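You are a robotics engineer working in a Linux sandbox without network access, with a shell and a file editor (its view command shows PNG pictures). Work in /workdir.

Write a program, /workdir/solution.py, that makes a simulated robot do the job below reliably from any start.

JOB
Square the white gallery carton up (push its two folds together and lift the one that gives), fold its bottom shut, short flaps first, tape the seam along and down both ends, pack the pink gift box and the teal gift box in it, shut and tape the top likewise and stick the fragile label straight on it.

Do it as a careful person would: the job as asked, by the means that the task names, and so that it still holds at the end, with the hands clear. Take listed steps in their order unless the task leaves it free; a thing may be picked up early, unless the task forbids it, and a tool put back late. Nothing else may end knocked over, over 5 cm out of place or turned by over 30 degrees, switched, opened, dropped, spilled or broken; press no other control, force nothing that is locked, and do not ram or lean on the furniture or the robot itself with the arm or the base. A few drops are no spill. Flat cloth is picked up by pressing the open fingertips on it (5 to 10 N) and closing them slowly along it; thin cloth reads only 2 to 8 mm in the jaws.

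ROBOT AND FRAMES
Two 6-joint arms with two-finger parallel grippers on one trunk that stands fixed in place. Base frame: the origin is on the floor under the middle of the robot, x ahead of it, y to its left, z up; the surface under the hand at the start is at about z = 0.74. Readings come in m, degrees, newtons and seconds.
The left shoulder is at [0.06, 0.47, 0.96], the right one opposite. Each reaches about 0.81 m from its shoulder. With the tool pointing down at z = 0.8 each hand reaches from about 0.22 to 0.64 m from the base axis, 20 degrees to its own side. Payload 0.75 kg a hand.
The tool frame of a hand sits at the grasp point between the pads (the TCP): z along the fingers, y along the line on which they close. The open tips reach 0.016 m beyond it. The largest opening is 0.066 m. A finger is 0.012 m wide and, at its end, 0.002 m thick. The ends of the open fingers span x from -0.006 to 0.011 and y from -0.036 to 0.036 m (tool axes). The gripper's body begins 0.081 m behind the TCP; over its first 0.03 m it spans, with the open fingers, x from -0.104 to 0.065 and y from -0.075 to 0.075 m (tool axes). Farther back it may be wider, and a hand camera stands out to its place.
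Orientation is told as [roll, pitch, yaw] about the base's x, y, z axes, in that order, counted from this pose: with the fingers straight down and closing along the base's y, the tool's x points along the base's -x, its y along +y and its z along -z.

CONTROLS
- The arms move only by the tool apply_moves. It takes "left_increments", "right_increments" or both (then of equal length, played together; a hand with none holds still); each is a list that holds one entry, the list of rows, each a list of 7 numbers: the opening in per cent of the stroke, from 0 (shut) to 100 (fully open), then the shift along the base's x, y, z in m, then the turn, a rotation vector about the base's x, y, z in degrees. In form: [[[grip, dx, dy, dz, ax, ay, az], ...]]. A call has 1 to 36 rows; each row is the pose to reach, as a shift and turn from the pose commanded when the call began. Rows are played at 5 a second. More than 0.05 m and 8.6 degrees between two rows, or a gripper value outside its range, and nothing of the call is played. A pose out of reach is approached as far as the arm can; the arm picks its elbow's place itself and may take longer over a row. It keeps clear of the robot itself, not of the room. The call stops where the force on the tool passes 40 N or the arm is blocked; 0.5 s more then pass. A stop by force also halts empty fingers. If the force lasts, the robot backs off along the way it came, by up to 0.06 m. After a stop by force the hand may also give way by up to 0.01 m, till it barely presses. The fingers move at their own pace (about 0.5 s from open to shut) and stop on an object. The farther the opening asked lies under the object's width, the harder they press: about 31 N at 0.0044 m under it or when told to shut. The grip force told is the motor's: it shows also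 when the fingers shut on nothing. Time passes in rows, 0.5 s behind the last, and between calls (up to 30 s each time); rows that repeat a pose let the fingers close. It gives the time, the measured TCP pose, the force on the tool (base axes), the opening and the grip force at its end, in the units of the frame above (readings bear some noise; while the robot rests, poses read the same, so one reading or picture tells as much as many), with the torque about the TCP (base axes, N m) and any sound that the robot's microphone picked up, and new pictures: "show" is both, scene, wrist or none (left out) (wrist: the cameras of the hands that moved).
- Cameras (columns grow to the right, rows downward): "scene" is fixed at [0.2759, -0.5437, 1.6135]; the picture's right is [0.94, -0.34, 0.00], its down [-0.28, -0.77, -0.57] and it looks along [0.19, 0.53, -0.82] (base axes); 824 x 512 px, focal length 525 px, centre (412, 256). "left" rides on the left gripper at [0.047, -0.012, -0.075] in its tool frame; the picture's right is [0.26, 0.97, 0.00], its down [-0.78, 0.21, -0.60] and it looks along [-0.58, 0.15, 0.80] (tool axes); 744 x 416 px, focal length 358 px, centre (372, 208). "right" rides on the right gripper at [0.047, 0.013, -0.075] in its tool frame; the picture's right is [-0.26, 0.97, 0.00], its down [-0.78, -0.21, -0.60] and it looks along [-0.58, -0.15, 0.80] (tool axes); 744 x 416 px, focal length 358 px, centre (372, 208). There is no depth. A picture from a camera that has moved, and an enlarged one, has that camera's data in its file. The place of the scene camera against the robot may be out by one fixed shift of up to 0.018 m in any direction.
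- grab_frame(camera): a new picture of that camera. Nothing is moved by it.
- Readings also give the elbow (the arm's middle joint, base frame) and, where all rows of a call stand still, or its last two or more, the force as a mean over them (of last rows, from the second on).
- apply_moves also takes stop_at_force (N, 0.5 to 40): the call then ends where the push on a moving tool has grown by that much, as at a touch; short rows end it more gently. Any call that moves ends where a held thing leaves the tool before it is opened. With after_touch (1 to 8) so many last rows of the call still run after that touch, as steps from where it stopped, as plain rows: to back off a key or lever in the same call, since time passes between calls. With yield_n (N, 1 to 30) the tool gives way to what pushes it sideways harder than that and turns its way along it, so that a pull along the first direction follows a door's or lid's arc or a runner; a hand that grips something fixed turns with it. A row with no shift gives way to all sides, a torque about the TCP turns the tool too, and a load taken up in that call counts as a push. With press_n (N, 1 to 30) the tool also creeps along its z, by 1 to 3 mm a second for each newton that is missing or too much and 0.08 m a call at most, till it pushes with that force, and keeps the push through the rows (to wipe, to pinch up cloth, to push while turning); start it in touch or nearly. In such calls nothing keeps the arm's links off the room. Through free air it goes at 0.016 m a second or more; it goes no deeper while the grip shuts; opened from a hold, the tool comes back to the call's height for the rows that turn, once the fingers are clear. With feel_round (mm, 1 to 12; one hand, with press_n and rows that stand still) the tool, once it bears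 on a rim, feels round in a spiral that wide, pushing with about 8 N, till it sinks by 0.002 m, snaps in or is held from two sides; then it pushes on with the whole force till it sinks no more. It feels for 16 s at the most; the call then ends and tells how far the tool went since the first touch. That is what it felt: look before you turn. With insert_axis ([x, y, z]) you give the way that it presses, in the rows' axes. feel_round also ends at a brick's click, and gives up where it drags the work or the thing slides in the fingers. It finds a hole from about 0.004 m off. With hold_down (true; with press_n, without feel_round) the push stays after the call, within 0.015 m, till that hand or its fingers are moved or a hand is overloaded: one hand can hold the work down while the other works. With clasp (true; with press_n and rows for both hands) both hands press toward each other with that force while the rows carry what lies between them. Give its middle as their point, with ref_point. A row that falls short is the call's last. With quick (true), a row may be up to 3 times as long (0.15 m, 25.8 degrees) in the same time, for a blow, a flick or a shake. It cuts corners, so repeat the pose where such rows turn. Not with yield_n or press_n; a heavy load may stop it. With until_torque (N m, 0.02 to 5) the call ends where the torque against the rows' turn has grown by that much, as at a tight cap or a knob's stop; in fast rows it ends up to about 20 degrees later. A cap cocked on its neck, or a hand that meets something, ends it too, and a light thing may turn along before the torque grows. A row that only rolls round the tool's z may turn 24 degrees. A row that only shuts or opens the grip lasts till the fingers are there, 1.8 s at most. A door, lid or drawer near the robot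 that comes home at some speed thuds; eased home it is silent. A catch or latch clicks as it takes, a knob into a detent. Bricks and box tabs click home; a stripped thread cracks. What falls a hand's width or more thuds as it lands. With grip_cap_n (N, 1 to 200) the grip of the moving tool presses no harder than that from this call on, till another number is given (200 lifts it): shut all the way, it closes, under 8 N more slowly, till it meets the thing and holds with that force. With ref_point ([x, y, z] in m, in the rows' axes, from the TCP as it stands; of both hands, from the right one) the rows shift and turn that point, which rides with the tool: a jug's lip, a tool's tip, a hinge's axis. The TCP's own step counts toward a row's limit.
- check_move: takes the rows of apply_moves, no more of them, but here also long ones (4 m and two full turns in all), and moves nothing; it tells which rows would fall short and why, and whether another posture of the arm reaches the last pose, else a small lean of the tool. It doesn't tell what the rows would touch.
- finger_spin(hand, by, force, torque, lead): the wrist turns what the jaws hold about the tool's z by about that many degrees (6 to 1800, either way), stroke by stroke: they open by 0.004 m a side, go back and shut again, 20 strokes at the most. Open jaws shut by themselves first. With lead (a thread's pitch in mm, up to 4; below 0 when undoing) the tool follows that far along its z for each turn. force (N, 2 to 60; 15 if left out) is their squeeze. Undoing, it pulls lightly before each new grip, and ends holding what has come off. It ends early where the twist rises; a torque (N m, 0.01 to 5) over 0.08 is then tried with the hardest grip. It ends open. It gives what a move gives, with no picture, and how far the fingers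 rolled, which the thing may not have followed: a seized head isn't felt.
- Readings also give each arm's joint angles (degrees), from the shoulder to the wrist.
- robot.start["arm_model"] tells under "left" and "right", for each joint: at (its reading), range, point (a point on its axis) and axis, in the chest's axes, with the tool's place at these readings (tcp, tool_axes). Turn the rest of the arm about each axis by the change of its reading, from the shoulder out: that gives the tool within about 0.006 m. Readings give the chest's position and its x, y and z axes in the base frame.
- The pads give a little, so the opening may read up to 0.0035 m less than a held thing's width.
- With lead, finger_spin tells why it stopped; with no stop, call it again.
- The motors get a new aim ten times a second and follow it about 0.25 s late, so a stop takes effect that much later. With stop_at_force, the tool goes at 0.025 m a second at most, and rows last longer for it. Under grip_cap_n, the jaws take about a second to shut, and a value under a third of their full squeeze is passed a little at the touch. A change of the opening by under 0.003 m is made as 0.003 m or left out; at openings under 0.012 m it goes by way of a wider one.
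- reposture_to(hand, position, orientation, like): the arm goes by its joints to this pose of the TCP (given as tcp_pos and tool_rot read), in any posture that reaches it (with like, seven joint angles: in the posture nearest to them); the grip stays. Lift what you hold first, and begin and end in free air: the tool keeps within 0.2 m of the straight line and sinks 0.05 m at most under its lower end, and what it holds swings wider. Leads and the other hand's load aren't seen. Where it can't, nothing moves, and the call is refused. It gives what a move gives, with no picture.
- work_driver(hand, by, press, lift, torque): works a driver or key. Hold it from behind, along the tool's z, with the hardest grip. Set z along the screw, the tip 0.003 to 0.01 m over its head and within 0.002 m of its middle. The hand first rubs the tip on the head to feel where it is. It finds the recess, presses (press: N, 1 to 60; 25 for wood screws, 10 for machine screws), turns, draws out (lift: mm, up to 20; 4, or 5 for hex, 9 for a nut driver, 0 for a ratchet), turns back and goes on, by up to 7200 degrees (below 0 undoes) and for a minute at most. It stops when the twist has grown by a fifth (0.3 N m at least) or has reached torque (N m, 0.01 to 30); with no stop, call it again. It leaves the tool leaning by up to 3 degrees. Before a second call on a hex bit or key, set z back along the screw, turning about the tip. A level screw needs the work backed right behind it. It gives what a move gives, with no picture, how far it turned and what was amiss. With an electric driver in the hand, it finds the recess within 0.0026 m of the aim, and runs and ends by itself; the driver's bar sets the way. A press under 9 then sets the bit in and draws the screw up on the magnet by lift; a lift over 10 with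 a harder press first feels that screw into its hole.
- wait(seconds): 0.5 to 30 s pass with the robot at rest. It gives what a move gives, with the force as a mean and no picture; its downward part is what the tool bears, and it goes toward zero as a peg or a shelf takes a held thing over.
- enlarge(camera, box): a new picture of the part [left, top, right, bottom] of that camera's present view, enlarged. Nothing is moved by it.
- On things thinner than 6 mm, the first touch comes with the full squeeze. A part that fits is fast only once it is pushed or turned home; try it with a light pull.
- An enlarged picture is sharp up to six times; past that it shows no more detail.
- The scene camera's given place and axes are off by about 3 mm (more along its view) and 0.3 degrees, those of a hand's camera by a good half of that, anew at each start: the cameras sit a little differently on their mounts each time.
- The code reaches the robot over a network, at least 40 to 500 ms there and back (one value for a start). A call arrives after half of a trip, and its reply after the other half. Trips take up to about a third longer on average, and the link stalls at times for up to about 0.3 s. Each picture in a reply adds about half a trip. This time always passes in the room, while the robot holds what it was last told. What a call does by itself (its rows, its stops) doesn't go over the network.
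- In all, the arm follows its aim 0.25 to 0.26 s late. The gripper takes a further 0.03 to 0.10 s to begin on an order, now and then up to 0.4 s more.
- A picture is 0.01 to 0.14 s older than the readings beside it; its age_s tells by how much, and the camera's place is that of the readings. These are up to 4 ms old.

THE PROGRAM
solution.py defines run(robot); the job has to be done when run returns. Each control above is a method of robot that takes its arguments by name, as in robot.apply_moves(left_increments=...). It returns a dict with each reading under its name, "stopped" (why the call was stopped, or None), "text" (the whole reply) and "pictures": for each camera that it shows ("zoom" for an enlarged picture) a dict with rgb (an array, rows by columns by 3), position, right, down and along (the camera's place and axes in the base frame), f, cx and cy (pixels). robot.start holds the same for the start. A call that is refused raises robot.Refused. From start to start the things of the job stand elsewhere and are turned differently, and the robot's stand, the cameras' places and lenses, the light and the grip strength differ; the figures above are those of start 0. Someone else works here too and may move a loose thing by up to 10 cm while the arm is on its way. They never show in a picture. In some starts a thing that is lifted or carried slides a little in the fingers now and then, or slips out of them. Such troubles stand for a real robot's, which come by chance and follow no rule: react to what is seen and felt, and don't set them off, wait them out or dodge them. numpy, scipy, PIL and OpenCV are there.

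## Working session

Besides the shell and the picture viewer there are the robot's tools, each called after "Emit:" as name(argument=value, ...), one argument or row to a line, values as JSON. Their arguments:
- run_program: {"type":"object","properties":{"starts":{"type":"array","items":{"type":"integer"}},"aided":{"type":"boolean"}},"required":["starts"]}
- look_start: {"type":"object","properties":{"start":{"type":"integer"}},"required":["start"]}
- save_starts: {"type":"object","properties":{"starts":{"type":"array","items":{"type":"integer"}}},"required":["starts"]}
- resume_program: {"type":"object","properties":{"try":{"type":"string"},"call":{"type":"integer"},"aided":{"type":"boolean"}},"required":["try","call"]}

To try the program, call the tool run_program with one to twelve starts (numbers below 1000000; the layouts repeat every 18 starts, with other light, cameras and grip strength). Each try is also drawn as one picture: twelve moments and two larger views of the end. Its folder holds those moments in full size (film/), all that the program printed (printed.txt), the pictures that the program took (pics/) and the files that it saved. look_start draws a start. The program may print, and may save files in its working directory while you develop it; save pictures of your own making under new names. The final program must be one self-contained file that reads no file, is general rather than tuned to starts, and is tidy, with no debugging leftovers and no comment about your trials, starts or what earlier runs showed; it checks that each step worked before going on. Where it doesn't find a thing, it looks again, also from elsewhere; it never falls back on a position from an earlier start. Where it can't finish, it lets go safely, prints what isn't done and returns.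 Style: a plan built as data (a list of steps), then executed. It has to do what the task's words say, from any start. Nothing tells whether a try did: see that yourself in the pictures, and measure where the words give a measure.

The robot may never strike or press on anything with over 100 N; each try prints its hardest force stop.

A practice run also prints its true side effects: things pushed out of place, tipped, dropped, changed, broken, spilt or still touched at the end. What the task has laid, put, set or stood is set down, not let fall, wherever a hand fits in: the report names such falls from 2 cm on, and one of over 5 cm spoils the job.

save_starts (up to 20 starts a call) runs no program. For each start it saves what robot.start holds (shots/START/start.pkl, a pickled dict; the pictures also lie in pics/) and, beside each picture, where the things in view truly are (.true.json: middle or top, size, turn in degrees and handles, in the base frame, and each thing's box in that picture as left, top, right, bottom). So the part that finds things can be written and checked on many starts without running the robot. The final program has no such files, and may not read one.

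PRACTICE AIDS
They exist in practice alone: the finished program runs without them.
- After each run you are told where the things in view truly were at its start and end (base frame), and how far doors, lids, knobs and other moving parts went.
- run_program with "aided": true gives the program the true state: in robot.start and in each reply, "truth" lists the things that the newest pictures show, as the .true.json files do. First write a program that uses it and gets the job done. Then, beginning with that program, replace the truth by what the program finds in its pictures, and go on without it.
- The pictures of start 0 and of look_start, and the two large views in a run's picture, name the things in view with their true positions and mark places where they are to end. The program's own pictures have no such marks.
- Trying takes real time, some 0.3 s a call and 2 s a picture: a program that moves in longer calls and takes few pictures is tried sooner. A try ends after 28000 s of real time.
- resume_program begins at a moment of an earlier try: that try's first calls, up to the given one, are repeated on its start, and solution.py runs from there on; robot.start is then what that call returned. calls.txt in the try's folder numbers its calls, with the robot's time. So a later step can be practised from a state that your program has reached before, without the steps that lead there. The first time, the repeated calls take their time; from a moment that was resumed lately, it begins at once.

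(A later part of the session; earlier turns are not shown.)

```bash
cd /workdir; cat src/h_sight.py src/i_eyes.py src/j_hands.py src/k_square.py
```

```text
# ------------------------------------------------- fitting shapes to pictures

STEPS = 24    # samples on either side of an edge
SURE = 0.7    # the share of a thing's border that has to be borne out


class Outline:
    """The edges of a thing that one view shows: pixels, normals, and on which side the thing lies."""

    def __init__(self, view, thing):
        points, ways = thing.edges()
        body, eye = thing.body(), view.frame.p
        index = np.nonzero(view.shows(points))[0]
        index = index[~body.grown(-0.0003).hide(eye, points[index])]
        along = view.project(points[index] + 0.001 * ways[index]) - view.project(points[index])
        scale = view.f / view.frame.local(points[index])[:, 2]
        clear = np.linalg.norm(along, axis=1) > 0.00025 * scale
        self.view, self.index, self.scale = view, index[clear], scale[clear]
        self.points, self.along = points[self.index], unit(along[clear])
        self.pixels, self.normals = view.project(self.points), self.along[:, ::-1] * vec(1, -1)
        aside = self.normals * (0.0007 * self.scale)[:, None]
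        behind, ahead = (body.hide(eye, eye + view.rays(self.pixels + s * aside), 9) for s in (-1, 1))
        self.side = behind * 1.0 - ahead

    def offsets(self, points, frame=None):
        """How far across its edge each point of another pose of the thing appears, in metres."""
        return ((self.view.project(points[self.index], frame) - self.pixels) * self.normals).sum(1) / self.scale

    def profiles(self, colour, reach):
        """Across each edge: how much the picture looks like an edge there, and like the thing's border."""
        across = np.linspace(-reach, reach, 2 * STEPS + 1) * self.scale[:, None]
        lines = self.pixels[:, None] + across[..., None] * self.normals[:, None]
        gap = np.maximum(0.8, 1.5 * reach / STEPS * self.scale)[:, None, None] * self.normals[:, None]
        run = (0.0012 * self.scale)[:, None, None] * self.along[:, None]
        change = sum(self.view.tint(lines + gap + k * run) - self.view.tint(lines - gap + k * run) for k in (-1, 0, 1))
        strength = np.linalg.norm(change * vec(1, 1.5, 1.5), axis=-1) / 3
        like = sum(self.view.likeness(colour, lines - k * gap) - self.view.likeness(colour, lines + k * gap)
                   for k in (0.5, 1.5, 3)) / 3
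        seen = self.view.within(lines)
        return seen * strength / (strength + 0.15), seen * like * self.side[:, None]

    def judge(self, colour):
        """Marks the points at which the picture has an edge, and those at which it has the thing's border."""
        edge, border = (profile[:, STEPS - 2:STEPS + 3].max(1) for profile in self.profiles(colour, 0.014))
        self.sharp, self.borne = edge > 0.4, border > 0.25


def climb(profiles, slopes, start, reach):
    """The change of parameters, in spreads, that lays the edges best on their profiles."""
    random, n = np.random.default_rng(0), len(start)
    slopes = (slopes * STEPS / reach).astype(np.float32)
    rows = np.arange(len(profiles), dtype=np.float32)
    profiles = profiles.astype(np.float32)

    def score(changes):
        columns = STEPS + changes.astype(np.float32) @ slopes.T
        values = cv2.remap(profiles, columns, np.broadcast_to(rows, columns.shape).copy(), cv2.INTER_LINEAR,
                           borderValue=0.1)
        return values.sum(1) - ((start + changes) ** 2).sum(1)

    moving = np.maximum((np.abs(slopes) > 0.2 * np.abs(slopes).max(0)).mean(0), 0.02) ** -0.5
    metric = (slopes * moving).T @ (slopes * moving) / len(slopes) / (0.35 * STEPS) ** 2 + np.eye(n)
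    spread = np.linalg.inv(metric)
    best, cover = np.zeros(n), spread
    for _ in range(12):
        changes = random.multivariate_normal(best, cover, 300)
        elite = changes[np.argsort(-score(changes))[:30]]
        cover = 0.3 * cover + 0.7 * (elite - best).T @ (elite - best) / len(elite) * 0.7
        best = elite.mean(0)
    for size in (2.0, 0.3):
        for k in range(n):
            changes = best + np.outer(np.linspace(-size, size, 41), np.eye(n)[k]) / np.sqrt(metric[k, k])
            best = changes[np.argmax(score(changes))]
    return best


class Fit:
    """build(parameters), fitted to views. Borne is the share of the thing's border that the pictures
    bear out; slack is how loosely they fix each parameter, in spreads."""

    def __init__(self, build, spread, views, reaches=(0.024, 0.009, 0.004)):
        spread = np.asarray(spread, float)
        p, self.borne, self.slack = np.zeros(len(spread)), 0.0, np.ones(len(spread))
        for reach in reaches + (None,):
            self.thing = build(p * spread)
            self.outlines = [o for o in (Outline(view, self.thing) for view in views) if len(o.index)]
            border = sum(np.abs(o.side).sum() for o in self.outlines)
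            if border < 8:
                return
            nudged = [build((p + 0.01 * e) * spread).edges()[0] for e in np.eye(len(p))]
            slopes = np.concatenate([np.column_stack([o.offsets(points) / 0.01 for points in nudged])
                                     for o in self.outlines])
            if reach:
                profiles = np.concatenate([sum(o.profiles(self.thing.colour, reach)) for o in self.outlines])
                p = p + climb(profiles, slopes, p, reach)
        for o in self.outlines:
            o.judge(self.thing.colour)
        self.borne = sum(o.borne.sum() for o in self.outlines) / border
        firm = slopes[np.concatenate([o.sharp | o.borne for o in self.outlines])] / 0.004
        self.slack = np.sqrt(np.diag(np.linalg.inv(firm.T @ firm + np.eye(len(p)))))

    def sure(self):
        return self.borne > SURE and self.slack[:3].max() < 0.4


def locate(guesses, views, shifts):
    """The guess, and the shift of it, with which the colours fit the thing's border best."""
    best = -np.inf, guesses[0]
    for thing in guesses:
        score, count = np.zeros(len(shifts)), np.zeros(len(shifts))
        (points, ways), body = thing.edges(), thing.body()
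        for view in views:
            eye = view.frame.p
            aside = unit(np.cross(ways, points - eye))
            behind, ahead = (body.hide(eye, points + s * 0.0007 * aside, 9) for s in (-1, 1))
            border = np.nonzero(behind != ahead)[0]
            border = border[np.linspace(0, len(border) - 1, 60).astype(int)]
            outward = aside[border] * np.where(behind[border], 0.006, -0.006)[:, None]
            inner, outer = (view.project(points[border] + s * outward + shifts[:, None]) for s in (-1, 1))
            seen = view.open_at(inner) & view.open_at(outer)
            score += (seen * (view.likeness(thing.colour, inner) - view.likeness(thing.colour, outer))).sum(1)
            count += seen.sum(1)
        score /= np.maximum(count, 40) + 10
        k = np.argmax(score)
        if score[k] > best[0]:
            best = score[k], thing.at(thing.frame + shifts[k])
    return best[1]


def grid(xs, ys, step):
    x, y = np.meshgrid(np.arange(xs[0], xs[1] + 1e-6, step), np.arange(ys[0], ys[1] + 1e-6, step))
    return np.column_stack([x.ravel(), y.ravel(), np.zeros(x.size)])


# ----------------------------------------------------------------- looking

RESTS = [vec(waist, lean, elbow, 0, 180 - lean - elbow, 0) for lean, elbow in ((-15, 125), (-25, 105))
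         for waist in range(-50, 71, 20)]
ERROR_SPREAD = np.r_[[1, 1, 1, 3, 3, 4], [4] * 3, [2] * 3, [0.2] * 3]
SCENE_SPREAD = np.r_[[10] * 3, [0.4] * 3]
TABLE_GRID = grid((0.26, 0.72), (-0.74, 0.44), 0.008)


def looking(h, point, yaw, pitch, roll, distance):
    """The tool frame from which the hand's camera sees the point clear of the fingers."""
    gaze = unit(vec(-0.66, 0.1 if h == 'left' else -0.1, 0.75))
    return placed(point, aimed(yaw, pitch, roll), CAMERA_PLACE[h] + distance * gaze)


class Eyes(Mover):
    """Takes pictures, and keeps the things' places and the robot's own errors up to date."""

    def __init__(self, robot):
        super().__init__(robot)
        self.held = {}     # hand: what it holds
        self.casts = {}    # each camera's colour cast
        self.overview = self.view('scene', robot.start['pictures']['scene'])

    def own_boxes(self, h, q=None):
        return arm_boxes(self.arms[h], self.q(h) if q is None else q, self.tool(h))

    def picture(self, camera, name=None, points=None):
        """A view for finding the named thing; the scene camera's is enlarged round the points."""
        picture = None
        if camera == 'scene' and points is not None:
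            pixels, size = self.overview.project(points), np.array(self.overview.rgb.shape[1::-1])
            middle, half = (pixels.min(0) + pixels.max(0)) / 2, np.ptp(pixels, axis=0) / 2 + 0.05 * self.overview.f
            half = np.minimum(max(half / size) * size, size / 2)
            middle = np.clip(middle, half, size - half)
            box = np.r_[middle - half, middle + half].astype(int).tolist()
            picture = self.call('enlarge', camera='scene', box=box)['pictures']['zoom']
        view = self.view(camera, picture)
        view.arms = Boxes.join([finger_boxes(self.width(h)).at(self.pose(h)) if h == camera else
                                arm_boxes(self.arms[h], self.q(h), hand_boxes(self.width(h))).grown(0.003)
                                for h in HANDS])
        view.blockers = Boxes.join([view.arms] + [thing.boxes() for other_name, thing in self.things.items()
                                                  if other_name not in (name, 'clutter')]
                                   + [load.at(self.pose(h)) for h, load in self.loads.items()
                                      if load is not None and self.held[h].name != name])
        view.cast = self.casts.get(camera, np.zeros(3))
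        return view

    def clear_view(self, points, hands=HANDS):
        """Takes out of the scene camera's way whichever of these arms hides the points."""
        points = points[::max(1, len(points) // 150)]
        for h in hands:
            def hidden(q):
                return self.own_boxes(h, q).grown(0.01).hide(self.overview.frame.p, points).mean()
            if hidden(self.goal[h]) > 0.06:
                self.rest(h, hidden)

    def rest(self, h, cost=lambda q: 0):
        rests = np.array(RESTS)
        free = rests[arm_boxes(self.arms[h], rests, self.tool(h)).gaps(self.surroundings(h), 0.04) > 0.03]
        if not len(free):
            raise Trouble(f'there is no place for the {h} arm to wait')
        self.travel(h, min(free, key=lambda q: cost(q) + abs(q[0] - min(self.goal[h][0], 10)) / 3000))

    def lookouts(self, h, point, distances, facing, within):
        """Joint angles from which the hand's camera sees the point from about this side, the handiest first."""
        def a_look(*option):
            return [looking(h, point, *option)]

        options = [(yaw, pitch, roll, distance) for distance in distances for roll in (0, 60, -60, 120, -120, 180)
                   for pitch in (0, -20, 25, 50) for yaw in range(-90, 91, 30)]
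        options = [o for o in options if unit(a_look(*o)[0](CAMERA_PLACE[h]) - point) @ facing >= cosd(within)]
        ranking = self.choose(h, a_look, options, skip=0)
        return [q[0] for score, _, q in ranking if score > 0.6 * ranking[0][0]]

    def look(self, h, name, point, distance, facing=Z, within=45):
        """Moves the hand to where its camera sees the point, and takes a picture."""
        self.travel(h, self.lookouts(h, point, [distance], facing, within)[0], STROKE if self.loads[h] is None else None)
        self.call('wait', seconds=0.5)
        return self.picture(h, name)

    def sight(self, view, carton, spread, reaches):
        """The outline of the flat carton in a view whose camera may be out by this much, or None."""
        middle = carton.frame.p + grid((-0.08, 0.08), (-0.12, 0.12), 0.01)
        middle = middle[view.shows(middle)]
        if len(middle) < 30:
            return None
        view.cast = view.cast + np.median(view.tint(view.project(middle)[None])[0], 0) * vec(0, 1, 1)
        fit = Fit(lambda p: carton.at(carton.frame.turned(spin(p[:3]), view.frame.p) + p[3:]),
                  np.repeat(spread, 3), [view], reaches)
        return fit.outlines[0] if fit.borne > SURE else None

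    def adjust(self, carton, outlines):
        """Finds the errors of arms and cameras, and the carton's place, that explain its outlines."""
        spread = np.r_[ERROR_SPREAD, ERROR_SPREAD, SCENE_SPREAD, 0.02, 0.02, 3]
        points = carton.frame.local(carton.edges()[0])

        def parts(x):
            x = x * spread
            return {'left': x[:15], 'right': x[15:30], None: x[30:36]}, carton.moved(*x[36:])

        def misses(x):
            errors, moved = parts(x)
            offsets = [o.offsets(moved.frame(points), o.view.camera(errors[o.view.arm and o.view.arm.name]))[o.sharp]
                       * np.sqrt(20 / o.sharp.sum()) / 0.0004 for o in outlines]
            return np.concatenate(offsets + [x])

        solution = least_squares(misses, np.zeros(len(spread)), loss='soft_l1', f_scale=3)
        errors, moved = parts(solution.x)
        for h in HANDS:
            self.arms[h].errors = errors[h]
        self.scene_errors = errors[None]
        self.overview.frame = self.overview.camera(self.scene_errors)
        return moved

    def calibrate(self):
        """Looks at the flat carton from all sides with all cameras. Tells whether it lay still meanwhile."""
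        carton, outlines = self.things['carton'], []

        def from_above():
            self.clear_view(carton.edges()[0])
            return self.sight(self.picture('scene', 'carton', carton.edges()[0]), carton, (0.4, 0.012), (0.03, 0.012, 0.005))

        first = from_above()
        for h in HANDS:
            postures = np.array(self.lookouts(h, carton.frame.p + Y * 0.05 * self.arms[h].side, (0.3, 0.23, 0.38), Z, 58))
            visited, good = [], []
            while len(good) < 6 and len(visited) < 12:
                apart = np.min([np.linalg.norm((postures - q) * vec(2, 1.5, 1.5, 1, 1.5, 0.8), axis=1)
                                for q in visited], axis=0) if visited else -np.arange(len(postures))
                visited.append(postures[np.argmax(apart)])
                self.travel(h, visited[-1], STROKE)
                self.call('wait', seconds=0.6)
                outline = self.sight(self.picture(h, 'carton'), carton, (4, 0.008), (0.07, 0.03, 0.012, 0.005, 0.003))
                if outline is not None:
                    good.append(outline)
            if len(good) < 5:
                return False
            self.casts[h] = np.median([o.view.cast for o in good], 0)
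            outlines += good
            self.rest(h)
        last = from_above()
        if first is None or last is None:
            return False
        common, i, j = np.intersect1d(first.index, last.index, return_indices=True)
        if np.median(np.linalg.norm(first.points[i] - last.points[j], axis=1)) > 0.004:
            return False
        self.casts['scene'] = last.view.cast
        self.things['carton'] = self.adjust(carton, outlines + [first, last])
        return True

    def find_flat_carton(self):
        table = grid((0.3, 0.7), (-0.45, 0.35), 0.02) + Z * TABLE_TOP
        self.clear_view(table)
        view = self.picture('scene', 'carton')
        table = table[view.shows(table)]
        wood = np.median(view.tint(view.project(table)[None])[0], 0)
        view.cast = self.casts['scene'] = view.cast + (wood - vec(0, 0.33, 0.04)) * vec(0, 1, 1)
        rough = locate([flat_carton().moved(0, 0, turn) for turn in range(-30, 31, 5)], [view], TABLE_GRID)
        fit = Fit(lambda p: rough.moved(*p), Thing.spread, [view])
        if fit.borne < 0.5:
            raise Trouble('the flat carton was not found')
        self.things['carton'] = carton = fit.thing
        behind = np.arange(carton.frame.p[0] + 0.15, 0.95, 0.005)
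        strips = np.stack(np.broadcast_arrays(behind[:, None], carton.frame.p[1] + np.linspace(-0.2, 0.2, 41), TABLE_TOP), -1)
        white = view.likeness('white', view.project(strips)).mean(1) > 0.25
        self.things.setdefault('board', Thing(Frame(vec(behind[np.argmax(np.r_[white[:-1], True])], 0, TABLE_TOP)), BOARD_SHAPE))

    def match(self, thing, views):
        """The best fit of the thing at its known place or, failing that, anywhere near it."""
        fit = Fit(thing.varied, thing.spread, views)
        if fit.sure() and fit.borne > 0.88:
            return fit
        rough = locate([thing.moved(0, 0, turn) for turn in range(-40, 41, 8)], views,
                       grid((-0.12, 0.12), (-0.12, 0.12), 0.006))
        return max(fit, Fit(rough.varied, rough.spread, views), key=lambda f: (f.sure(), f.borne + 0.03 * (f is fit)))

    def see(self, name, *hands):
        """Finds a thing anew. The hands named stay where they are and their cameras help; failing that,
        it is looked for with the arms out of the way, from the nearer hand, and all over the table."""
        thing = self.things[name]
        points = thing.edges()[0]

        def views():
            in_scene = self.overview.within(self.overview.project(points)).mean() > 0.5
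            for near in [hands, ()][not hands:]:
                if in_scene:
                    self.clear_view(points, [h for h in HANDS if h not in near])
                yield [self.picture(camera, name, points) for camera in ('scene', *near)[not in_scene:]]
            h = HANDS[int(thing.frame.p[1] < -0.1)]
            if h not in self.held:
                yield [self.look(h, name, points.mean(0), 0.33)]

        for some in filter(None, views()):
            fit = self.match(thing, some)
            if fit.sure():
                self.things[name] = fit.thing
                return fit.thing
        return self.search(name, thing)

    def search(self, name, thing):
        """Looks for a thing all over the table, with the scene camera and then with those of the hands."""
        table, views = TABLE_GRID + Z * TABLE_TOP, []
        guesses = [thing.moved(0, 0, turn) for turn in range(-180, 180, 10)]
        guesses = [guess.at(guess.frame - guess.frame.p * vec(1, 1, 0)) for guess in guesses]
        for camera, y in (('scene', 0), ('right', -0.5), ('left', 0.2), ('right', -0.2), ('left', 0)):
            if camera == 'scene':
                self.clear_view(table)
                views.append(self.picture('scene', name))
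            else:
                views.append(self.look(camera, name, vec(0.47, y, TABLE_TOP), 0.36))
                self.rest(camera)
            rough = locate(guesses, views, TABLE_GRID)
            fit = Fit(rough.varied, rough.spread, views)
            if fit.sure():
                self.things[name] = fit.thing
                return fit.thing
        raise Trouble(f'the {name} was not found')
# ---------------------------------------------------------------- handling

Held = namedtuple('Held', 'name thing grip')    # grip: the tool's frame in the thing's
LEAD, TRAIL = vec(0.0005, 0, 0.017), vec(0.01, 0, 0.017)    # the two corners of a finger's end
FULL_GRIP = 200


def backed(frame, distance):
    return frame - frame.R[:, 2] * distance


def touching(point, R):
    """The tool frame that has the lowest corner of its shut fingers at the point."""
    return placed(point, R, min((corner + Y * y for corner in (LEAD, TRAIL) for y in (-0.002, 0.002)), key=lambda c: R[2] @ c))


class Hands(Eyes):
    """Takes hold of things and lets them go."""

    def go(self, h, path, step=0.02, **pace):
        self.move(step, **pace, **{h: path})

    def close_in(self, h, name, path, options, opening, ignore=()):
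        """Goes to the beginning of the best path to a thing and looks again from there, till the thing
        has stayed in its place. Gives the path's option."""
        for _ in range(4):
            option = self.approach(h, path, options(), opening, (name, *ignore))
            self.see(name, h)
            start = path(*option)[0]
            if start.near(self.aim(h), 0.015, 8):
                self.go(h, start)
                self.settle(h)
                return option
        raise Trouble(f'the {name} does not stay in its place')

    def take(self, h, name, widths, force=FULL_GRIP):
        """Shuts the fingers on a thing, which has to read between these widths."""
        self.go(h, 0.0, hold=3 if force == FULL_GRIP else 5, options={'grip_cap_n': force})
        if not widths[0] <= self.width(h) <= widths[1]:
            raise Trouble(f'the {name} is not properly in the {h} hand')
        thing = self.things.pop(name)
        self.hold(h, name, thing, thing.frame.inverse() @ self.aim(h))

    def hold(self, h, name, thing, grip):
        self.held[h], self.loads[h] = Held(name, thing, grip), thing.own_shape().at(grip.inverse())

    def carried(self, h):
        """The thing in this hand, where it is now."""
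        return self.held[h].thing.at(self.aim(h) @ self.held[h].grip.inverse())

    def release(self, h, opening, place=None):
        """Opens the fingers; the thing is then expected at this place, or on the table under the hand."""
        thing = self.carried(h)
        self.things[self.held.pop(h).name] = thing.at(place) if place else thing.on_table()
        self.loads[h] = None
        self.go(h, opening, hold=2)

    def put_down(self, h, place):
        def setting_it_down():
            return [frame + Z * 0.05, frame]

        frame = place @ self.held[h].grip
        self.approach(h, setting_it_down, [()], None, ('table',))
        self.go(h, frame + Z * 0.002, 0.008, hold=2)
        self.release(h, STROKE, place)
        self.go(h, backed(frame, 0.07))

    def press(self, h, frame, force):
        self.go(h, self.pressing(h, frame, force), 0.005, hold=1)

    def lift_off(self, h, height=0.05):
        """Takes a pressing hand straight up from where it truly is."""
        frame = self.pose(h)
        self.go(h, [frame + Z * 0.005, frame + Z * height], 0.01)

    def withdraw(self, h):
        """Gets the hand clear of whatever it is near, and takes it to its place of rest."""
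        now, tool, around = self.pose(h), self.tool(h), self.surroundings(h)
        if self.own_boxes(h, self.q(h)[None]).gaps(around)[0] < 0.008:
            back, best = -now.R[:, 2], (-np.inf, None)
            for way in (back, Z, unit(back + Z), unit(back * vec(1, 1, 0) + Z * 0.1)):
                frames = [now + way * distance for distance in np.linspace(0, 0.1, 11)]
                try:
                    q = self.arms[h].follow(frames, self.q(h))
                except Trouble:
                    continue
                best = max(best, (arm_boxes(self.arms[h], q, tool).gaps(around, 0.01).sum(), frames), key=lambda b: b[0])
            if best[1]:
                self.go(h, [now, best[1][-1]], 0.012)
        self.rest(h)


# -------------------------------------------------------- squaring the carton

class Squaring(Hands):
    """Opens the flat carton and sets it square."""

    def is_square(self):
        return abs(self.see('carton').skew) < 11

    def square_up(self):
        if self.things['carton'].skew < -76:
            self.lift_fold()
        else:
            self.push_wall()

    def scoop(self, x, angle, radius=0.127, out=0.004):
        """The right hand, with its lower finger under the wall that rises at this angle to the free fold."""
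        base = self.things['carton'].base()
        point = vec(x, -LENGTH / 2, 0) + rx(-angle) @ vec(0, -radius, -out)
        return placed(base(point), base.R @ rx(45) @ DOWN, fingertip(-1))

    def lift_fold(self):
        """The left hand holds the lower layer down by the ledge that its longer flap leaves;
        the right one gets a finger under the fold that gives and swings it up toward the other."""
        def pin(lean, y, x, z):
            base = self.things['carton'].base()
            return placed(base(x - CREASE[0] - FLAP, y, z - CARD), base.R @ rx(-lean) @ aimed(0, 28), LEAD)

        def under(radius, z):
            return self.scoop(-0.1, 0, radius, CARD - z)

        def pinning_the_ledge(*option):
            return [pin(*option, -0.012, 0.04), pin(*option, 0, 0.003)]

        def lifting_the_fold():
            return [under(0.155, 0.04), under(0.131, 0.001), self.scoop(-0.1, 35), self.scoop(-0.1, 70)]

        self.close_in('right', 'carton', lifting_the_fold, lambda: [()], STROKE)
        where = self.close_in('left', 'carton', pinning_the_ledge, lambda: [
            (lean, y) for lean in (0, 12, 24, 35) for y in (-0.01, 0.015, 0.04)], 0.0)
        self.move(0.01, left=pin(*where, -0.012, 0.008), right=under(0.148, 0.008))
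        self.settle('left', 'right')
        self.move(0.004, hold=1, left=pin(*where, -0.012, -0.005), right=under(0.148, -0.005))
        left, right = self.pose('left')(LEAD)[2] - TABLE_TOP, self.pose('right')(fingertip(-1))[2] - TABLE_TOP
        self.move(0.004, left=pin(*where, -0.01, left + 0.007), right=under(0.146, right + 0.001))
        self.settle('left')
        self.go('left', [pin(*where, 0.003, left + 0.007), pin(*where, 0.002, left - 0.003)], 0.003, hold=1)
        ledge = self.pose('left')(LEAD)[2] - TABLE_TOP - left
        print('touch', mm([left, right]), 'ledge', round(ledge * 1000, 1), where)
        if not 0.0015 < ledge < 0.0058:
            raise Trouble('the finger has missed the lower flap')
        self.go('right', under(0.13, right + 0.001), 0.003)
        self.go('right', [self.scoop(-0.1, angle) for angle in range(10, 71, 10)], 0.01, hold=3)
        self.go('right', [self.scoop(-0.1, angle) for angle in range(60, 14, -5)] + [self.scoop(-0.1, 15, 0.17)], 0.01)
        self.things['carton'] = self.things['carton'].sheared(-63)
        self.lift_off('left', 0.015)
        self.go('left', pin(*where, -0.012, 0.04))

    def push_wall(self):
        """With the lower flap held down, pushes the short wall far past upright, since it springs back."""
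        def pin(lean, yaw, pitch, roll, y, x=0.0, z=0.0):
            base = self.things['carton'].base()
            return touching(base(x - 0.111, y, z), base.R @ rx(-lean) @ aimed(yaw, pitch, roll))

        def holding_the_flap(*option):
            return [pin(*option, -0.012, 0.02), pin(*option)]

        def pushing_the_wall():
            start = self.things['carton'].skew + 90
            return ([self.scoop(-0.02, start, 0.15, 0.02), self.scoop(-0.02, start, 0.127, 0.015)]
                    + [self.scoop(-0.02, angle) for angle in np.linspace(start, 145, 20)])

        with self.keeping_clear([self.things['carton'].sheared(skew).boxes() for skew in range(-60, 46, 15)]):
            best = self.choose('left', holding_the_flap, [
                (lean, yaw, pitch, roll, y) for y in (-0.03, 0, 0.02) for lean in (0, 12, 24) for yaw in (0, -15, -30, -45)
                for pitch in (45, 50, 38) for roll in (0, 90, -90)], 0.0, ('carton',), free_start=False)
        where = self.close_in('left', 'carton', holding_the_flap, lambda: [option for _, option, _ in best[:3]], 0.0)
        self.approach('right', pushing_the_wall, [()], STROKE, ('carton',))
        self.go('left', [pin(*where, 0, 0.008), pin(*where, 0, -0.008)], 0.006)
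        self.go('right', pushing_the_wall()[1:], 0.015)
        self.call('wait', seconds=4)
        self.go('right', [self.scoop(-0.02, angle) for angle in range(140, 74, -5)] + [self.scoop(-0.02, 75, 0.15, 0.04)], 0.012)
        self.things['carton'] = self.things['carton'].sheared(-5)
        self.lift_off('left', 0.012)
        self.go('left', pin(*where, -0.025, 0.04))
```

```bash
cd /workdir; cat src/l_turn.py src/m_fold.py src/n_tape.py
```

```text
# --------------------------------------------------------- turning the carton

FOLDING_PLACE = Frame(vec(0.42, -0.15, 0), rz(133))    # where both hands reach all flaps and the whole seam
FILLING_PLACE = Frame(vec(0.44, -0.27, 0), rz(115))    # where the right hand reaches into it
LID = 0.053    # the outside of the shut flaps, above the carton's middle


class Turning(Squaring):
    """Stands the carton on either end at a place of work."""

    def __init__(self, robot):
        super().__init__(robot)
        self.end = 'bottom'    # the end toward which the carton's z points

    def stands(self, end, place):
        if end != self.end:
            self.end, self.things['carton'] = end, self.things['carton'].from_other_end()
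        carton = self.things['carton'] = self.see('carton').facing(place.R[:, 0])
        return carton.frame.near(place + Z * carton.frame.p[2], 0.012, 6)

    def stand(self, end, place):
        if self.things['carton'].frame.R[2, 2] < -0.7:
            self.tip_over()
        else:
            self.carry(place)

    def low_way(self, goal, clearance):
        """Frames that take the carton to the goal, just clear of the table."""
        carton = self.things['carton']
        return [carton.at(carton.frame.toward(goal, t)).on_table().frame + Z * clearance for t in np.linspace(0, 1, 9)]

    def carry(self, place):
        """Takes the carton by a flap and the wall under it, and stands it at the place."""
        clearance = 0.002 if self.things['carton'].frame.R[2, 2] > 0.7 else 0.025

        def carrying_the_carton(side, roll, lean, turn, slant=0):
            carton = self.things['carton']
            grip = carton.wall(side) @ Frame(Z * 0.056, rx(lean) @ tool_axes(-Z, X * roll))
            held = carton.frame.inverse() @ grip
            way = [frame @ held for frame in self.low_way(place @ Frame(Z * 0, rz(turn)), clearance)]
            down = way[-1] - Z * (clearance - 0.001)
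            return [backed(grip, 0.1), grip] + way + [down, backed(down, 0.1)]

        def options():
            carton = self.things['carton']
            sides = [side for side in LONG + SHORT if carton.wall(side).R[2, 0] > -0.5 and carton.flaps[side, 1] < 12]
            turns = [turn for turn in (0, 180) if self.room('carton', self.low_way(
                place @ Frame(Z * 0, rz(turn)), clearance)[2:]) > 0.005]
            return [(side, roll, lean, turn) for side in sides for lean in (0, 15, -15) for roll in (1, -1) for turn in turns]

        path = carrying_the_carton(*self.close_in('right', 'carton', carrying_the_carton, options, 0.03))
        self.go('right', path[1], 0.015)
        self.take('right', 'carton', (0.0005, 0.008))
        self.go('right', path[2:-2], 0.015, turn=4)
        self.go('right', path[-2], 0.006)
        self.release('right', 0.03)
        self.go('right', path[-1])

    def tip_over(self):
        """Lays the carton that stands on its open flaps on a long wall, those flaps toward the robot.
        The right hand pushes a short flap aside to take the near long flap by its end."""
        opening, inward = 0.028, 0.034

        def lower():
            return self.things['carton'].from_other_end().facing(FOLDING_PLACE.R[:, 0])

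        def steady(yaw, pitch, roll, height=0.0):
            frame = lower().frame
            return placed(frame(0, 0, LID + height), frame.R @ aimed(yaw, pitch, roll), TIP)

        def steadying_the_carton(*option):
            return [steady(*option, 0.04), steady(*option)]

        def at_flap(depth):
            carton = lower()
            y = carton.frame.local(carton.flap(90, -1)(0, 0, 0.04))[1]
            return placed(carton.frame(-0.1035 + depth, y, -0.096), carton.frame.R @ aimed(0, 55), LEAD)

        def way(x, y):
            turn = lower().frame.inverse() @ self.things['carton'].frame
            return self.low_way(Frame(vec(x, y, 0), rz(90) @ rx(90)) @ turn, 0.012)

        def tipping_the_carton(x, y):
            held = self.things['carton'].frame.inverse() @ at_flap(inward)
            frames = [frame @ held for frame in way(x, y)]
            down = frames[-1] - Z * 0.012
            return [at_flap(-0.025), at_flap(0), at_flap(inward)] + frames + [down, down - Y * 0.06]

        def options():
            return [(x, y) for y in (-0.1, -0.13, -0.16) for x in (0.46, 0.48) if self.room('carton', way(x, y)) > 0.008]

        path = tipping_the_carton(*self.close_in('right', 'carton', tipping_the_carton, options, opening))
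        where = self.approach('left', steadying_the_carton, [
            (yaw, pitch, roll) for pitch in (60, 45) for yaw in (180, 160) for roll in (0, 180)], 0.05, ('carton',))
        self.go('left', steady(*where, 0.004), 0.01)
        self.press('left', steady(*where), -Z * 15)
        self.go('right', path[2], 0.004, hold=1)
        self.settle('right')
        self.take('right', 'carton', (0.0005, 0.008))
        self.lift_off('left', 0.06)
        self.things['carton'] = self.carried('right')
        self.rest('left')
        self.go('right', path[3], 0.008)
        self.go('right', path[4:-2], 0.015, turn=4)
        self.go('right', path[-2], 0.008)
        self.release('right', opening)
        self.go('right', path[-1], 0.01)
        carton = self.things['carton']
        self.things['carton'] = carton.bent({(max(SHORT, key=lambda side: -carton.wall(side).p[1]), 1): 18})


# ------------------------------------------------------------ folding flaps

SHORT_SHUT = 85    # from here on, the long flaps pass over the short ones


class Folding(Turning):
    """Folds the upper flaps. Each has to go well past its place, since the card springs back."""

    def __init__(self, robot):
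        super().__init__(robot)
        self.overbend = {}    # (end, side): the angle to which that short flap was last pushed

    def expect_flaps(self, angles):
        self.things['carton'] = self.things['carton'].bent({(side, 1): angle for side, angle in angles.items()})

    def short_flaps_shut(self):
        carton = self.see('carton')
        return min(carton.flaps[side, 1] for side in SHORT) >= SHORT_SHUT

    def fold_short_flaps(self):
        carton = self.things['carton']
        if self.end == 'bottom' and max(carton.flaps[side, 1] for side in SHORT) < 15:
            self.break_crease()
        else:
            self.squeeze_short_flaps()

    def break_crease(self):
        """Bends one short flap by a pinch; that keeps the open tube from shearing flat."""
        def pinch(side, roll, lean, angle):
            return self.things['carton'].flap(side, 1, angle) @ Frame(Z * 0.06, rx(lean) @ tool_axes(-Z, X * roll))

        def bending_a_flap(*option):
            start = self.things['carton'].flaps[option[0], 1]
            return [pinch(*option, start) + Z * 0.05] + [pinch(*option, a) for a in np.linspace(start, 50, 6)]

        where = self.close_in('right', 'carton', bending_a_flap, lambda: [
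            (side, roll, lean) for lean in (0, 15, -15) for side in (180, 0) for roll in (1, -1)], 0.03)
        path = bending_a_flap(*where)
        self.go('right', path[1], 0.015)
        self.go('right', 0.0, hold=3, options={'grip_cap_n': 20})
        self.go('right', path[2:], 0.008, turn=4, hold=2)
        self.go('right', [pinch(*where, 40), pinch(*where, 28)], 0.008, turn=4)
        self.go('right', 0.03, hold=2)
        self.go('right', backed(self.aim('right'), 0.06))
        self.expect_flaps({where[0]: 26})

    def squeeze_short_flaps(self):
        """Each hand pushes its flap in with one finger, then squeezes the crease between flap and wall."""
        sides, leans, rolls = {'right': 180, 'left': 0}, {'right': 0, 'left': 16}, {}

        def at(h, angle, roll, out=0.0):
            def course(*values):
                return np.interp(angle, [0, 30, 60, 90, 110, 135, 160, 175], values)
            carton = self.things['carton']
            wall = carton.wall(sides[h])
            pitch = course(32, 25, 15, 8, 4, 0, 0, 0) + leans[h] * course(0.5, 0.6, 0.8, 1, 1, 1, 1, 1)
            R, opening = wall.R @ aimed(180, pitch, roll), course(50, 55, 62, 62, 55, 38, 20, 10) / 1000
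            point = carton.flap(sides[h], 1, angle)(CARD / 2 + out + 0.002 * max(0, cosd(angle)), 0,
                                                    course(56, 56, 54, 50, 47, 42, 38, 36) / 1000)
            return placed(point - R[:, 0] * 0.01, R, fingertip(-np.sign(R[:, 1] @ wall.R[:, 0]), opening)), opening

        def start(h):
            return self.things['carton'].flaps[sides[h], 1]

        for h in sides:
            def folding_a_short_flap(roll):
                return ([at(h, start(h), roll, 0.02)[0] + Z * (0.04 + 0.04 * sind(start(h)))]
                        + [at(h, angle, roll)[0] for angle in np.linspace(start(h), 165, 10)])
            rolls[h], = self.close_in(h, 'carton', folding_a_short_flap, lambda: [(90,), (-90,)], 0.055, (other(h),))
        ends = {}
        for h, side in sides.items():
            last = self.overbend.get((self.end, side))
            ends[h] = 163 if last is None else min(175, last + 2 * max(0, 89 - start(h)))
            self.overbend[self.end, side] = ends[h]
        self.move(0.01, **{h: at(h, start(h), rolls[h], 0.008) for h in sides})
        self.settle(*sides)
        self.move(0.006, hold=1, options={'grip_cap_n': FULL_GRIP},
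                  **{h: [at(h, a, rolls[h]) for a in np.linspace(start(h), ends[h], 30)] for h in sides})
        self.call('wait', seconds=9)
        self.move(0.01, hold=1, **{h: [at(h, a, rolls[h]) for a in np.linspace(ends[h], 75, 10)] for h in sides})
        self.move(**{h: self.aim(h) + Z * 0.08 for h in sides})
        self.expect_flaps({side: 88 for side in SHORT})

    def long_flaps_folded(self):
        carton = self.see('carton')
        return min(carton.flaps[side, 1] for side in LONG) > 36

    def fold_long_flaps(self):
        """Both hands lay the long flaps flat; they spring half open till the tape holds them."""
        sides, ways = {'right': 90, 'left': 270}, {}

        def at(h, angle, roll, yaw, out=0.0):
            carton = self.things['carton']
            point = carton.flap(sides[h], 1, angle)(CARD / 2 + 0.002 + out, 0, 0.056 - 0.008 * angle / 90)
            return placed(point, carton.wall(sides[h]).R @ aimed(180 + yaw, 55 - angle / 9, roll), TIP)

        def start(h):
            return self.things['carton'].flaps[sides[h], 1]

        for h in sides:
            def folding_a_long_flap(*option):
                return [at(h, start(h), *option, 0.025) + Z * 0.02] + [at(h, a, *option) for a in np.linspace(start(h), 90, 7)]
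            ways[h] = self.close_in(h, 'carton', folding_a_long_flap, lambda: [
                (roll, yaw) for yaw in (0, 20, -20, 40, -40, 55, -55) for roll in (0, 90, -90, 180)], 0.0, (other(h),))
        self.move(0.01, **{h: at(h, start(h), *ways[h], 0.006) for h in sides})
        self.settle(*sides)
        self.move(0.006, hold=1, **{h: [at(h, a, *ways[h]) for a in np.linspace(start(h), 92, 19)] for h in sides})
        self.call('wait', seconds=6)
        self.move(0.008, **{h: [at(h, a, *ways[h]) for a in range(90, 39, -10)] + [at(h, 40, *ways[h], 0.03)] for h in sides})
        self.expect_flaps({side: 46 for side in LONG})


# ------------------------------------------------------------------- taping

GUN_GRIP, GUN_PITCHES = vec(-0.042, -0.017, 0), (35, 27, 19, 10)
GUN_SUNK = Frame(GUN_GRIP, aimed(0, 54, 180))    # lifted, the gun sinks till its handle meets the hand
GUN_PARKED = -0.54    # no farther left than this, it is clear of the carton's way
OVER_END, OVER_TOP = LENGTH / 2 + CARD + ROLLER_RADIUS, LID + ROLLER_RADIUS    # the roller's axis, in touch


class Taping(Folding):
    """Runs a strip up the far end wall, along the seam and down the near end wall."""

    def __init__(self, robot):
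        super().__init__(robot)
        self.gun_home = None

    def take_gun(self):
        def taking_the_gun(pitch):
            grip = self.things['gun'].frame @ Frame(GUN_GRIP, aimed(0, pitch, 180))
            return [backed(grip, 0.07), grip, grip + Z * 0.06, grip + Z * 0.15]

        path = taking_the_gun(*self.close_in('right', 'gun', taking_the_gun, lambda: [(p,) for p in GUN_PITCHES], STROKE))
        self.gun_home = self.gun_home or self.things['gun'].frame
        self.go('right', path[1], 0.015)
        self.settle('right')
        self.take('right', 'gun', (0.016, 0.025), 16)
        self.go('right', path[2:], 0.012)
        self.go('right', 0.0, hold=2, options={'grip_cap_n': FULL_GRIP})
        self.hold('right', 'gun', self.held['right'].thing, GUN_SUNK)

    def see_gun(self):
        """Measures how the gun sits in the hand."""
        _, gun, grip = self.held['right']
        points, pose = self.carried('right').edges()[0], self.pose('right')
        views = [self.picture(camera, 'gun', points) for camera in ('scene', 'left')]
        for swing in (0, -10, 10, -20):
            fit = Fit(lambda p: gun.at(pose @ Frame(p[:3], spin(p[3:] + Y * swing)) @ grip.inverse()),
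                      (0.005, 0.001, 0.005, 1, 5, 1), views)
            if fit.borne > 0.6:
                return self.hold('right', 'gun', gun, fit.thing.frame.inverse() @ pose)
        raise Trouble('the gun was not seen in the hand')

    def lay_gun(self, place):
        """The nose touches down first, and the handle turns level in the fingers."""
        def laying_the_gun(pitch):
            grip = place @ Frame(self.held['right'].grip.p * vec(1, 1, 0), aimed(0, pitch, 180))
            return [grip + Z * 0.15, grip + Z * 0.06, grip + Z * 0.002, backed(grip, 0.07)]

        path = laying_the_gun(*self.approach('right', laying_the_gun, [(pitch,) for pitch in GUN_PITCHES], None, ('table',)))
        self.go('right', path[1:3], 0.008, hold=2, options={'grip_cap_n': 16})
        self.release('right', STROKE, place)
        self.go('right', path[3])

    def gun_is_home(self):
        return self.see('gun').frame.near(self.gun_home, 0.025, 12)

    def return_gun(self):
        self.take_gun()
        self.lay_gun(self.gun_home)

    def is_taped(self):
        carton = self.see('carton')
        if min(carton.flaps[side, 1] for side in LONG) < 80:
            return False
        seam = grid((-0.093, 0.093), (-0.01, 0.01), 0.01) + Z * LID
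        wall = grid((0.012, 0.045), (-0.01, 0.01), 0.008)[:, ::-1] + X * (LENGTH / 2 + CARD)
        for h, points, facing in (('scene', seam, Z), ('right', wall @ rz(180), Z - X), ('left', wall, Z + X)):
            points = carton.frame(points)
            if h == 'scene':
                view = self.picture(h, 'carton', points)
            else:
                view = self.look(h, 'carton', points.mean(0), 0.22, carton.frame.R @ unit(facing), 25)
                self.rest(h)
            points = points[view.shows(points)]
            taped = view.likeness('tape', view.project(points)[None])[0] > 0.5
            print('tape', h, ''.join('#' if t else '.' for t in taped))
            if len(points) < 6 or taped.mean() < 0.93:
                return False
        return True

    def tape(self):
        def hold(roll, pitch, height=0.0):
            frame = self.things['carton'].frame
            return placed(frame(0.066, 0, LID + height), frame.R @ aimed(180, pitch, roll), TIP)

        def holding_the_flaps(*option):
            return [hold(*option, height) for height in (0.075, 0.03, 0)]

        self.take_gun()
        self.rest('right')
        where = self.close_in('left', 'carton', holding_the_flaps, lambda: [
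            (roll, pitch) for pitch in (45, 55) for roll in (0, 180)], STROKE)
        self.go('left', [hold(*where, 0.04), hold(*where, 0.015)], 0.005)
        self.press('left', hold(*where), -Z * 14)
        self.expect_flaps({side: 90 for side in LONG})
        if min(self.see('carton', 'left').flaps[side, 1] for side in LONG) < 80:
            raise Trouble('the long flaps are not held down')
        self.run_strip(self.things['carton'].level())
        self.lift_off('left', 0.06)
        self.rest('left')
        home = self.gun_home
        self.lay_gun(home + Y * min(0, GUN_PARKED - home.p[1]) if self.end == 'bottom' else home)

    def run_strip(self, frame):
        """The gun leans toward the way it goes, and is pressed on each face only once it has got there."""
        def nose(x, z, lean):
            gun = placed(vec(x, 0, z), ry(lean) @ np.column_stack([-Z, -X, Y]), GUN_ROLLER)
            return frame @ gun @ self.held['right'].grip

        def pressed(x, z, lean, force):
            return self.pressing('right', nose(x, z, lean), frame.R @ force, self.held['right'].grip.local(GUN_ROLLER))

        def starting_the_strip():
            return [nose(-OVER_END - 0.03, 0.025, -50), nose(-OVER_END, 0.008, -50), nose(-OVER_END, 0.055, -50),
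                    nose(-0.1, OVER_TOP, -10), nose(0, OVER_TOP, 5)]

        def ending_the_strip(lean):
            return [nose(OVER_END + 0.004, 0.05, lean), nose(OVER_END, 0.002, lean), pressed(OVER_END, 0.002, lean, -X * 8)]

        def steady(x, y, yaw, pitch, roll, height=0.0):
            return placed(frame(x, y, LID + height), frame.R @ aimed(yaw, pitch, roll), TIP)

        def steadying_the_carton(*option):
            return [steady(*option, 0.03), steady(*option)]

        def waiting(aside, height):
            return [steady(*where, height) - frame.R[:, 1] * aside]

        self.approach('right', starting_the_strip, [()], None, ('carton', 'left', 'table'))
        self.see_gun()
        self.go('right', nose(-OVER_END - 0.006, 0.008, -50), 0.01)
        self.settle('right')
        self.go('right', pressed(-OVER_END, 0.008, -50, X * 9), 0.004, hold=1)
        self.go('right', pressed(-OVER_END, 0.055, -50, X * 9), 0.004)
        self.go('right', [nose(-OVER_END - 0.001, 0.055, -50), nose(-OVER_END, OVER_TOP + 0.004, -35),
                          nose(-0.101, OVER_TOP + 0.004, -10)], 0.004, turn=3)
        self.go('right', pressed(-0.101, OVER_TOP, -10, -Z * 8), 0.003, hold=1)
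        self.go('right', [pressed(x, OVER_TOP, lean, -Z * 8) for x, lean in ((-0.06, 0), (0.005, 5))], 0.006, turn=3)

        lean = max(option for _, option, _ in self.choose(
            'right', ending_the_strip, [(lean,) for lean in range(72, 50, -3)], None, ('carton', 'left'), free_start=False))[0]
        rest = [nose(0.085, OVER_TOP, 25), nose(0.1, OVER_TOP, 35), nose(OVER_END, 0.05, lean),
                nose(OVER_END, 0, lean), nose(OVER_END, 0, 35)]
        swept = [self.own_boxes('right', q) for q in self.arms['right'].follow([self.aim('right')] + rest, self.goal['right'])]
        self.lift_off('left', 0.03)
        with self.keeping_clear(swept[1:]):
            _, where, _ = self.choose('left', steadying_the_carton, [
                (x, y, yaw, pitch, roll) for y in (-0.03, -0.04) for x in (0, -0.025) for yaw in (100, 115, 130, 145)
                for pitch in (45, 60) for roll in (0, 180, 90, -90)], 0.0, ('carton', 'right'), free_start=False)[0]
        self.approach('left', waiting, [(aside, height) for aside in (0.04, 0.06, 0.08) for height in (0.03, 0.06)], 0.0)
        self.go('right', pressed(0.085, OVER_TOP, 25, -Z * 8), 0.006, turn=3)
        self.go('left', [steady(*where, 0.02), steady(*where, 0.005)], 0.01)
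        self.press('left', steady(*where), -Z * 14)
        self.go('right', [pressed(0.1015, OVER_TOP, 35, -Z * 6), pressed(0.112, 0.06, 45, -Z * 4),
                          nose(OVER_END + 0.003, 0.054, 55), nose(OVER_END + 0.003, 0.046, lean)], 0.004, turn=3)
        self.go('right', pressed(OVER_END, 0.046, lean, -X * 8), 0.004, hold=1)
        self.go('right', pressed(OVER_END, 0.002, lean, -X * 8), 0.004)
        self.go('right', [pressed(OVER_END, 0.002, lean, -X * 2), pressed(OVER_END, 0.002, 35, -X * 2)], 0.004, turn=3)
        self.go('right', [nose(OVER_END + 0.03, 0.002, 30), nose(OVER_END + 0.03, 0.12, 20)], 0.01)
```

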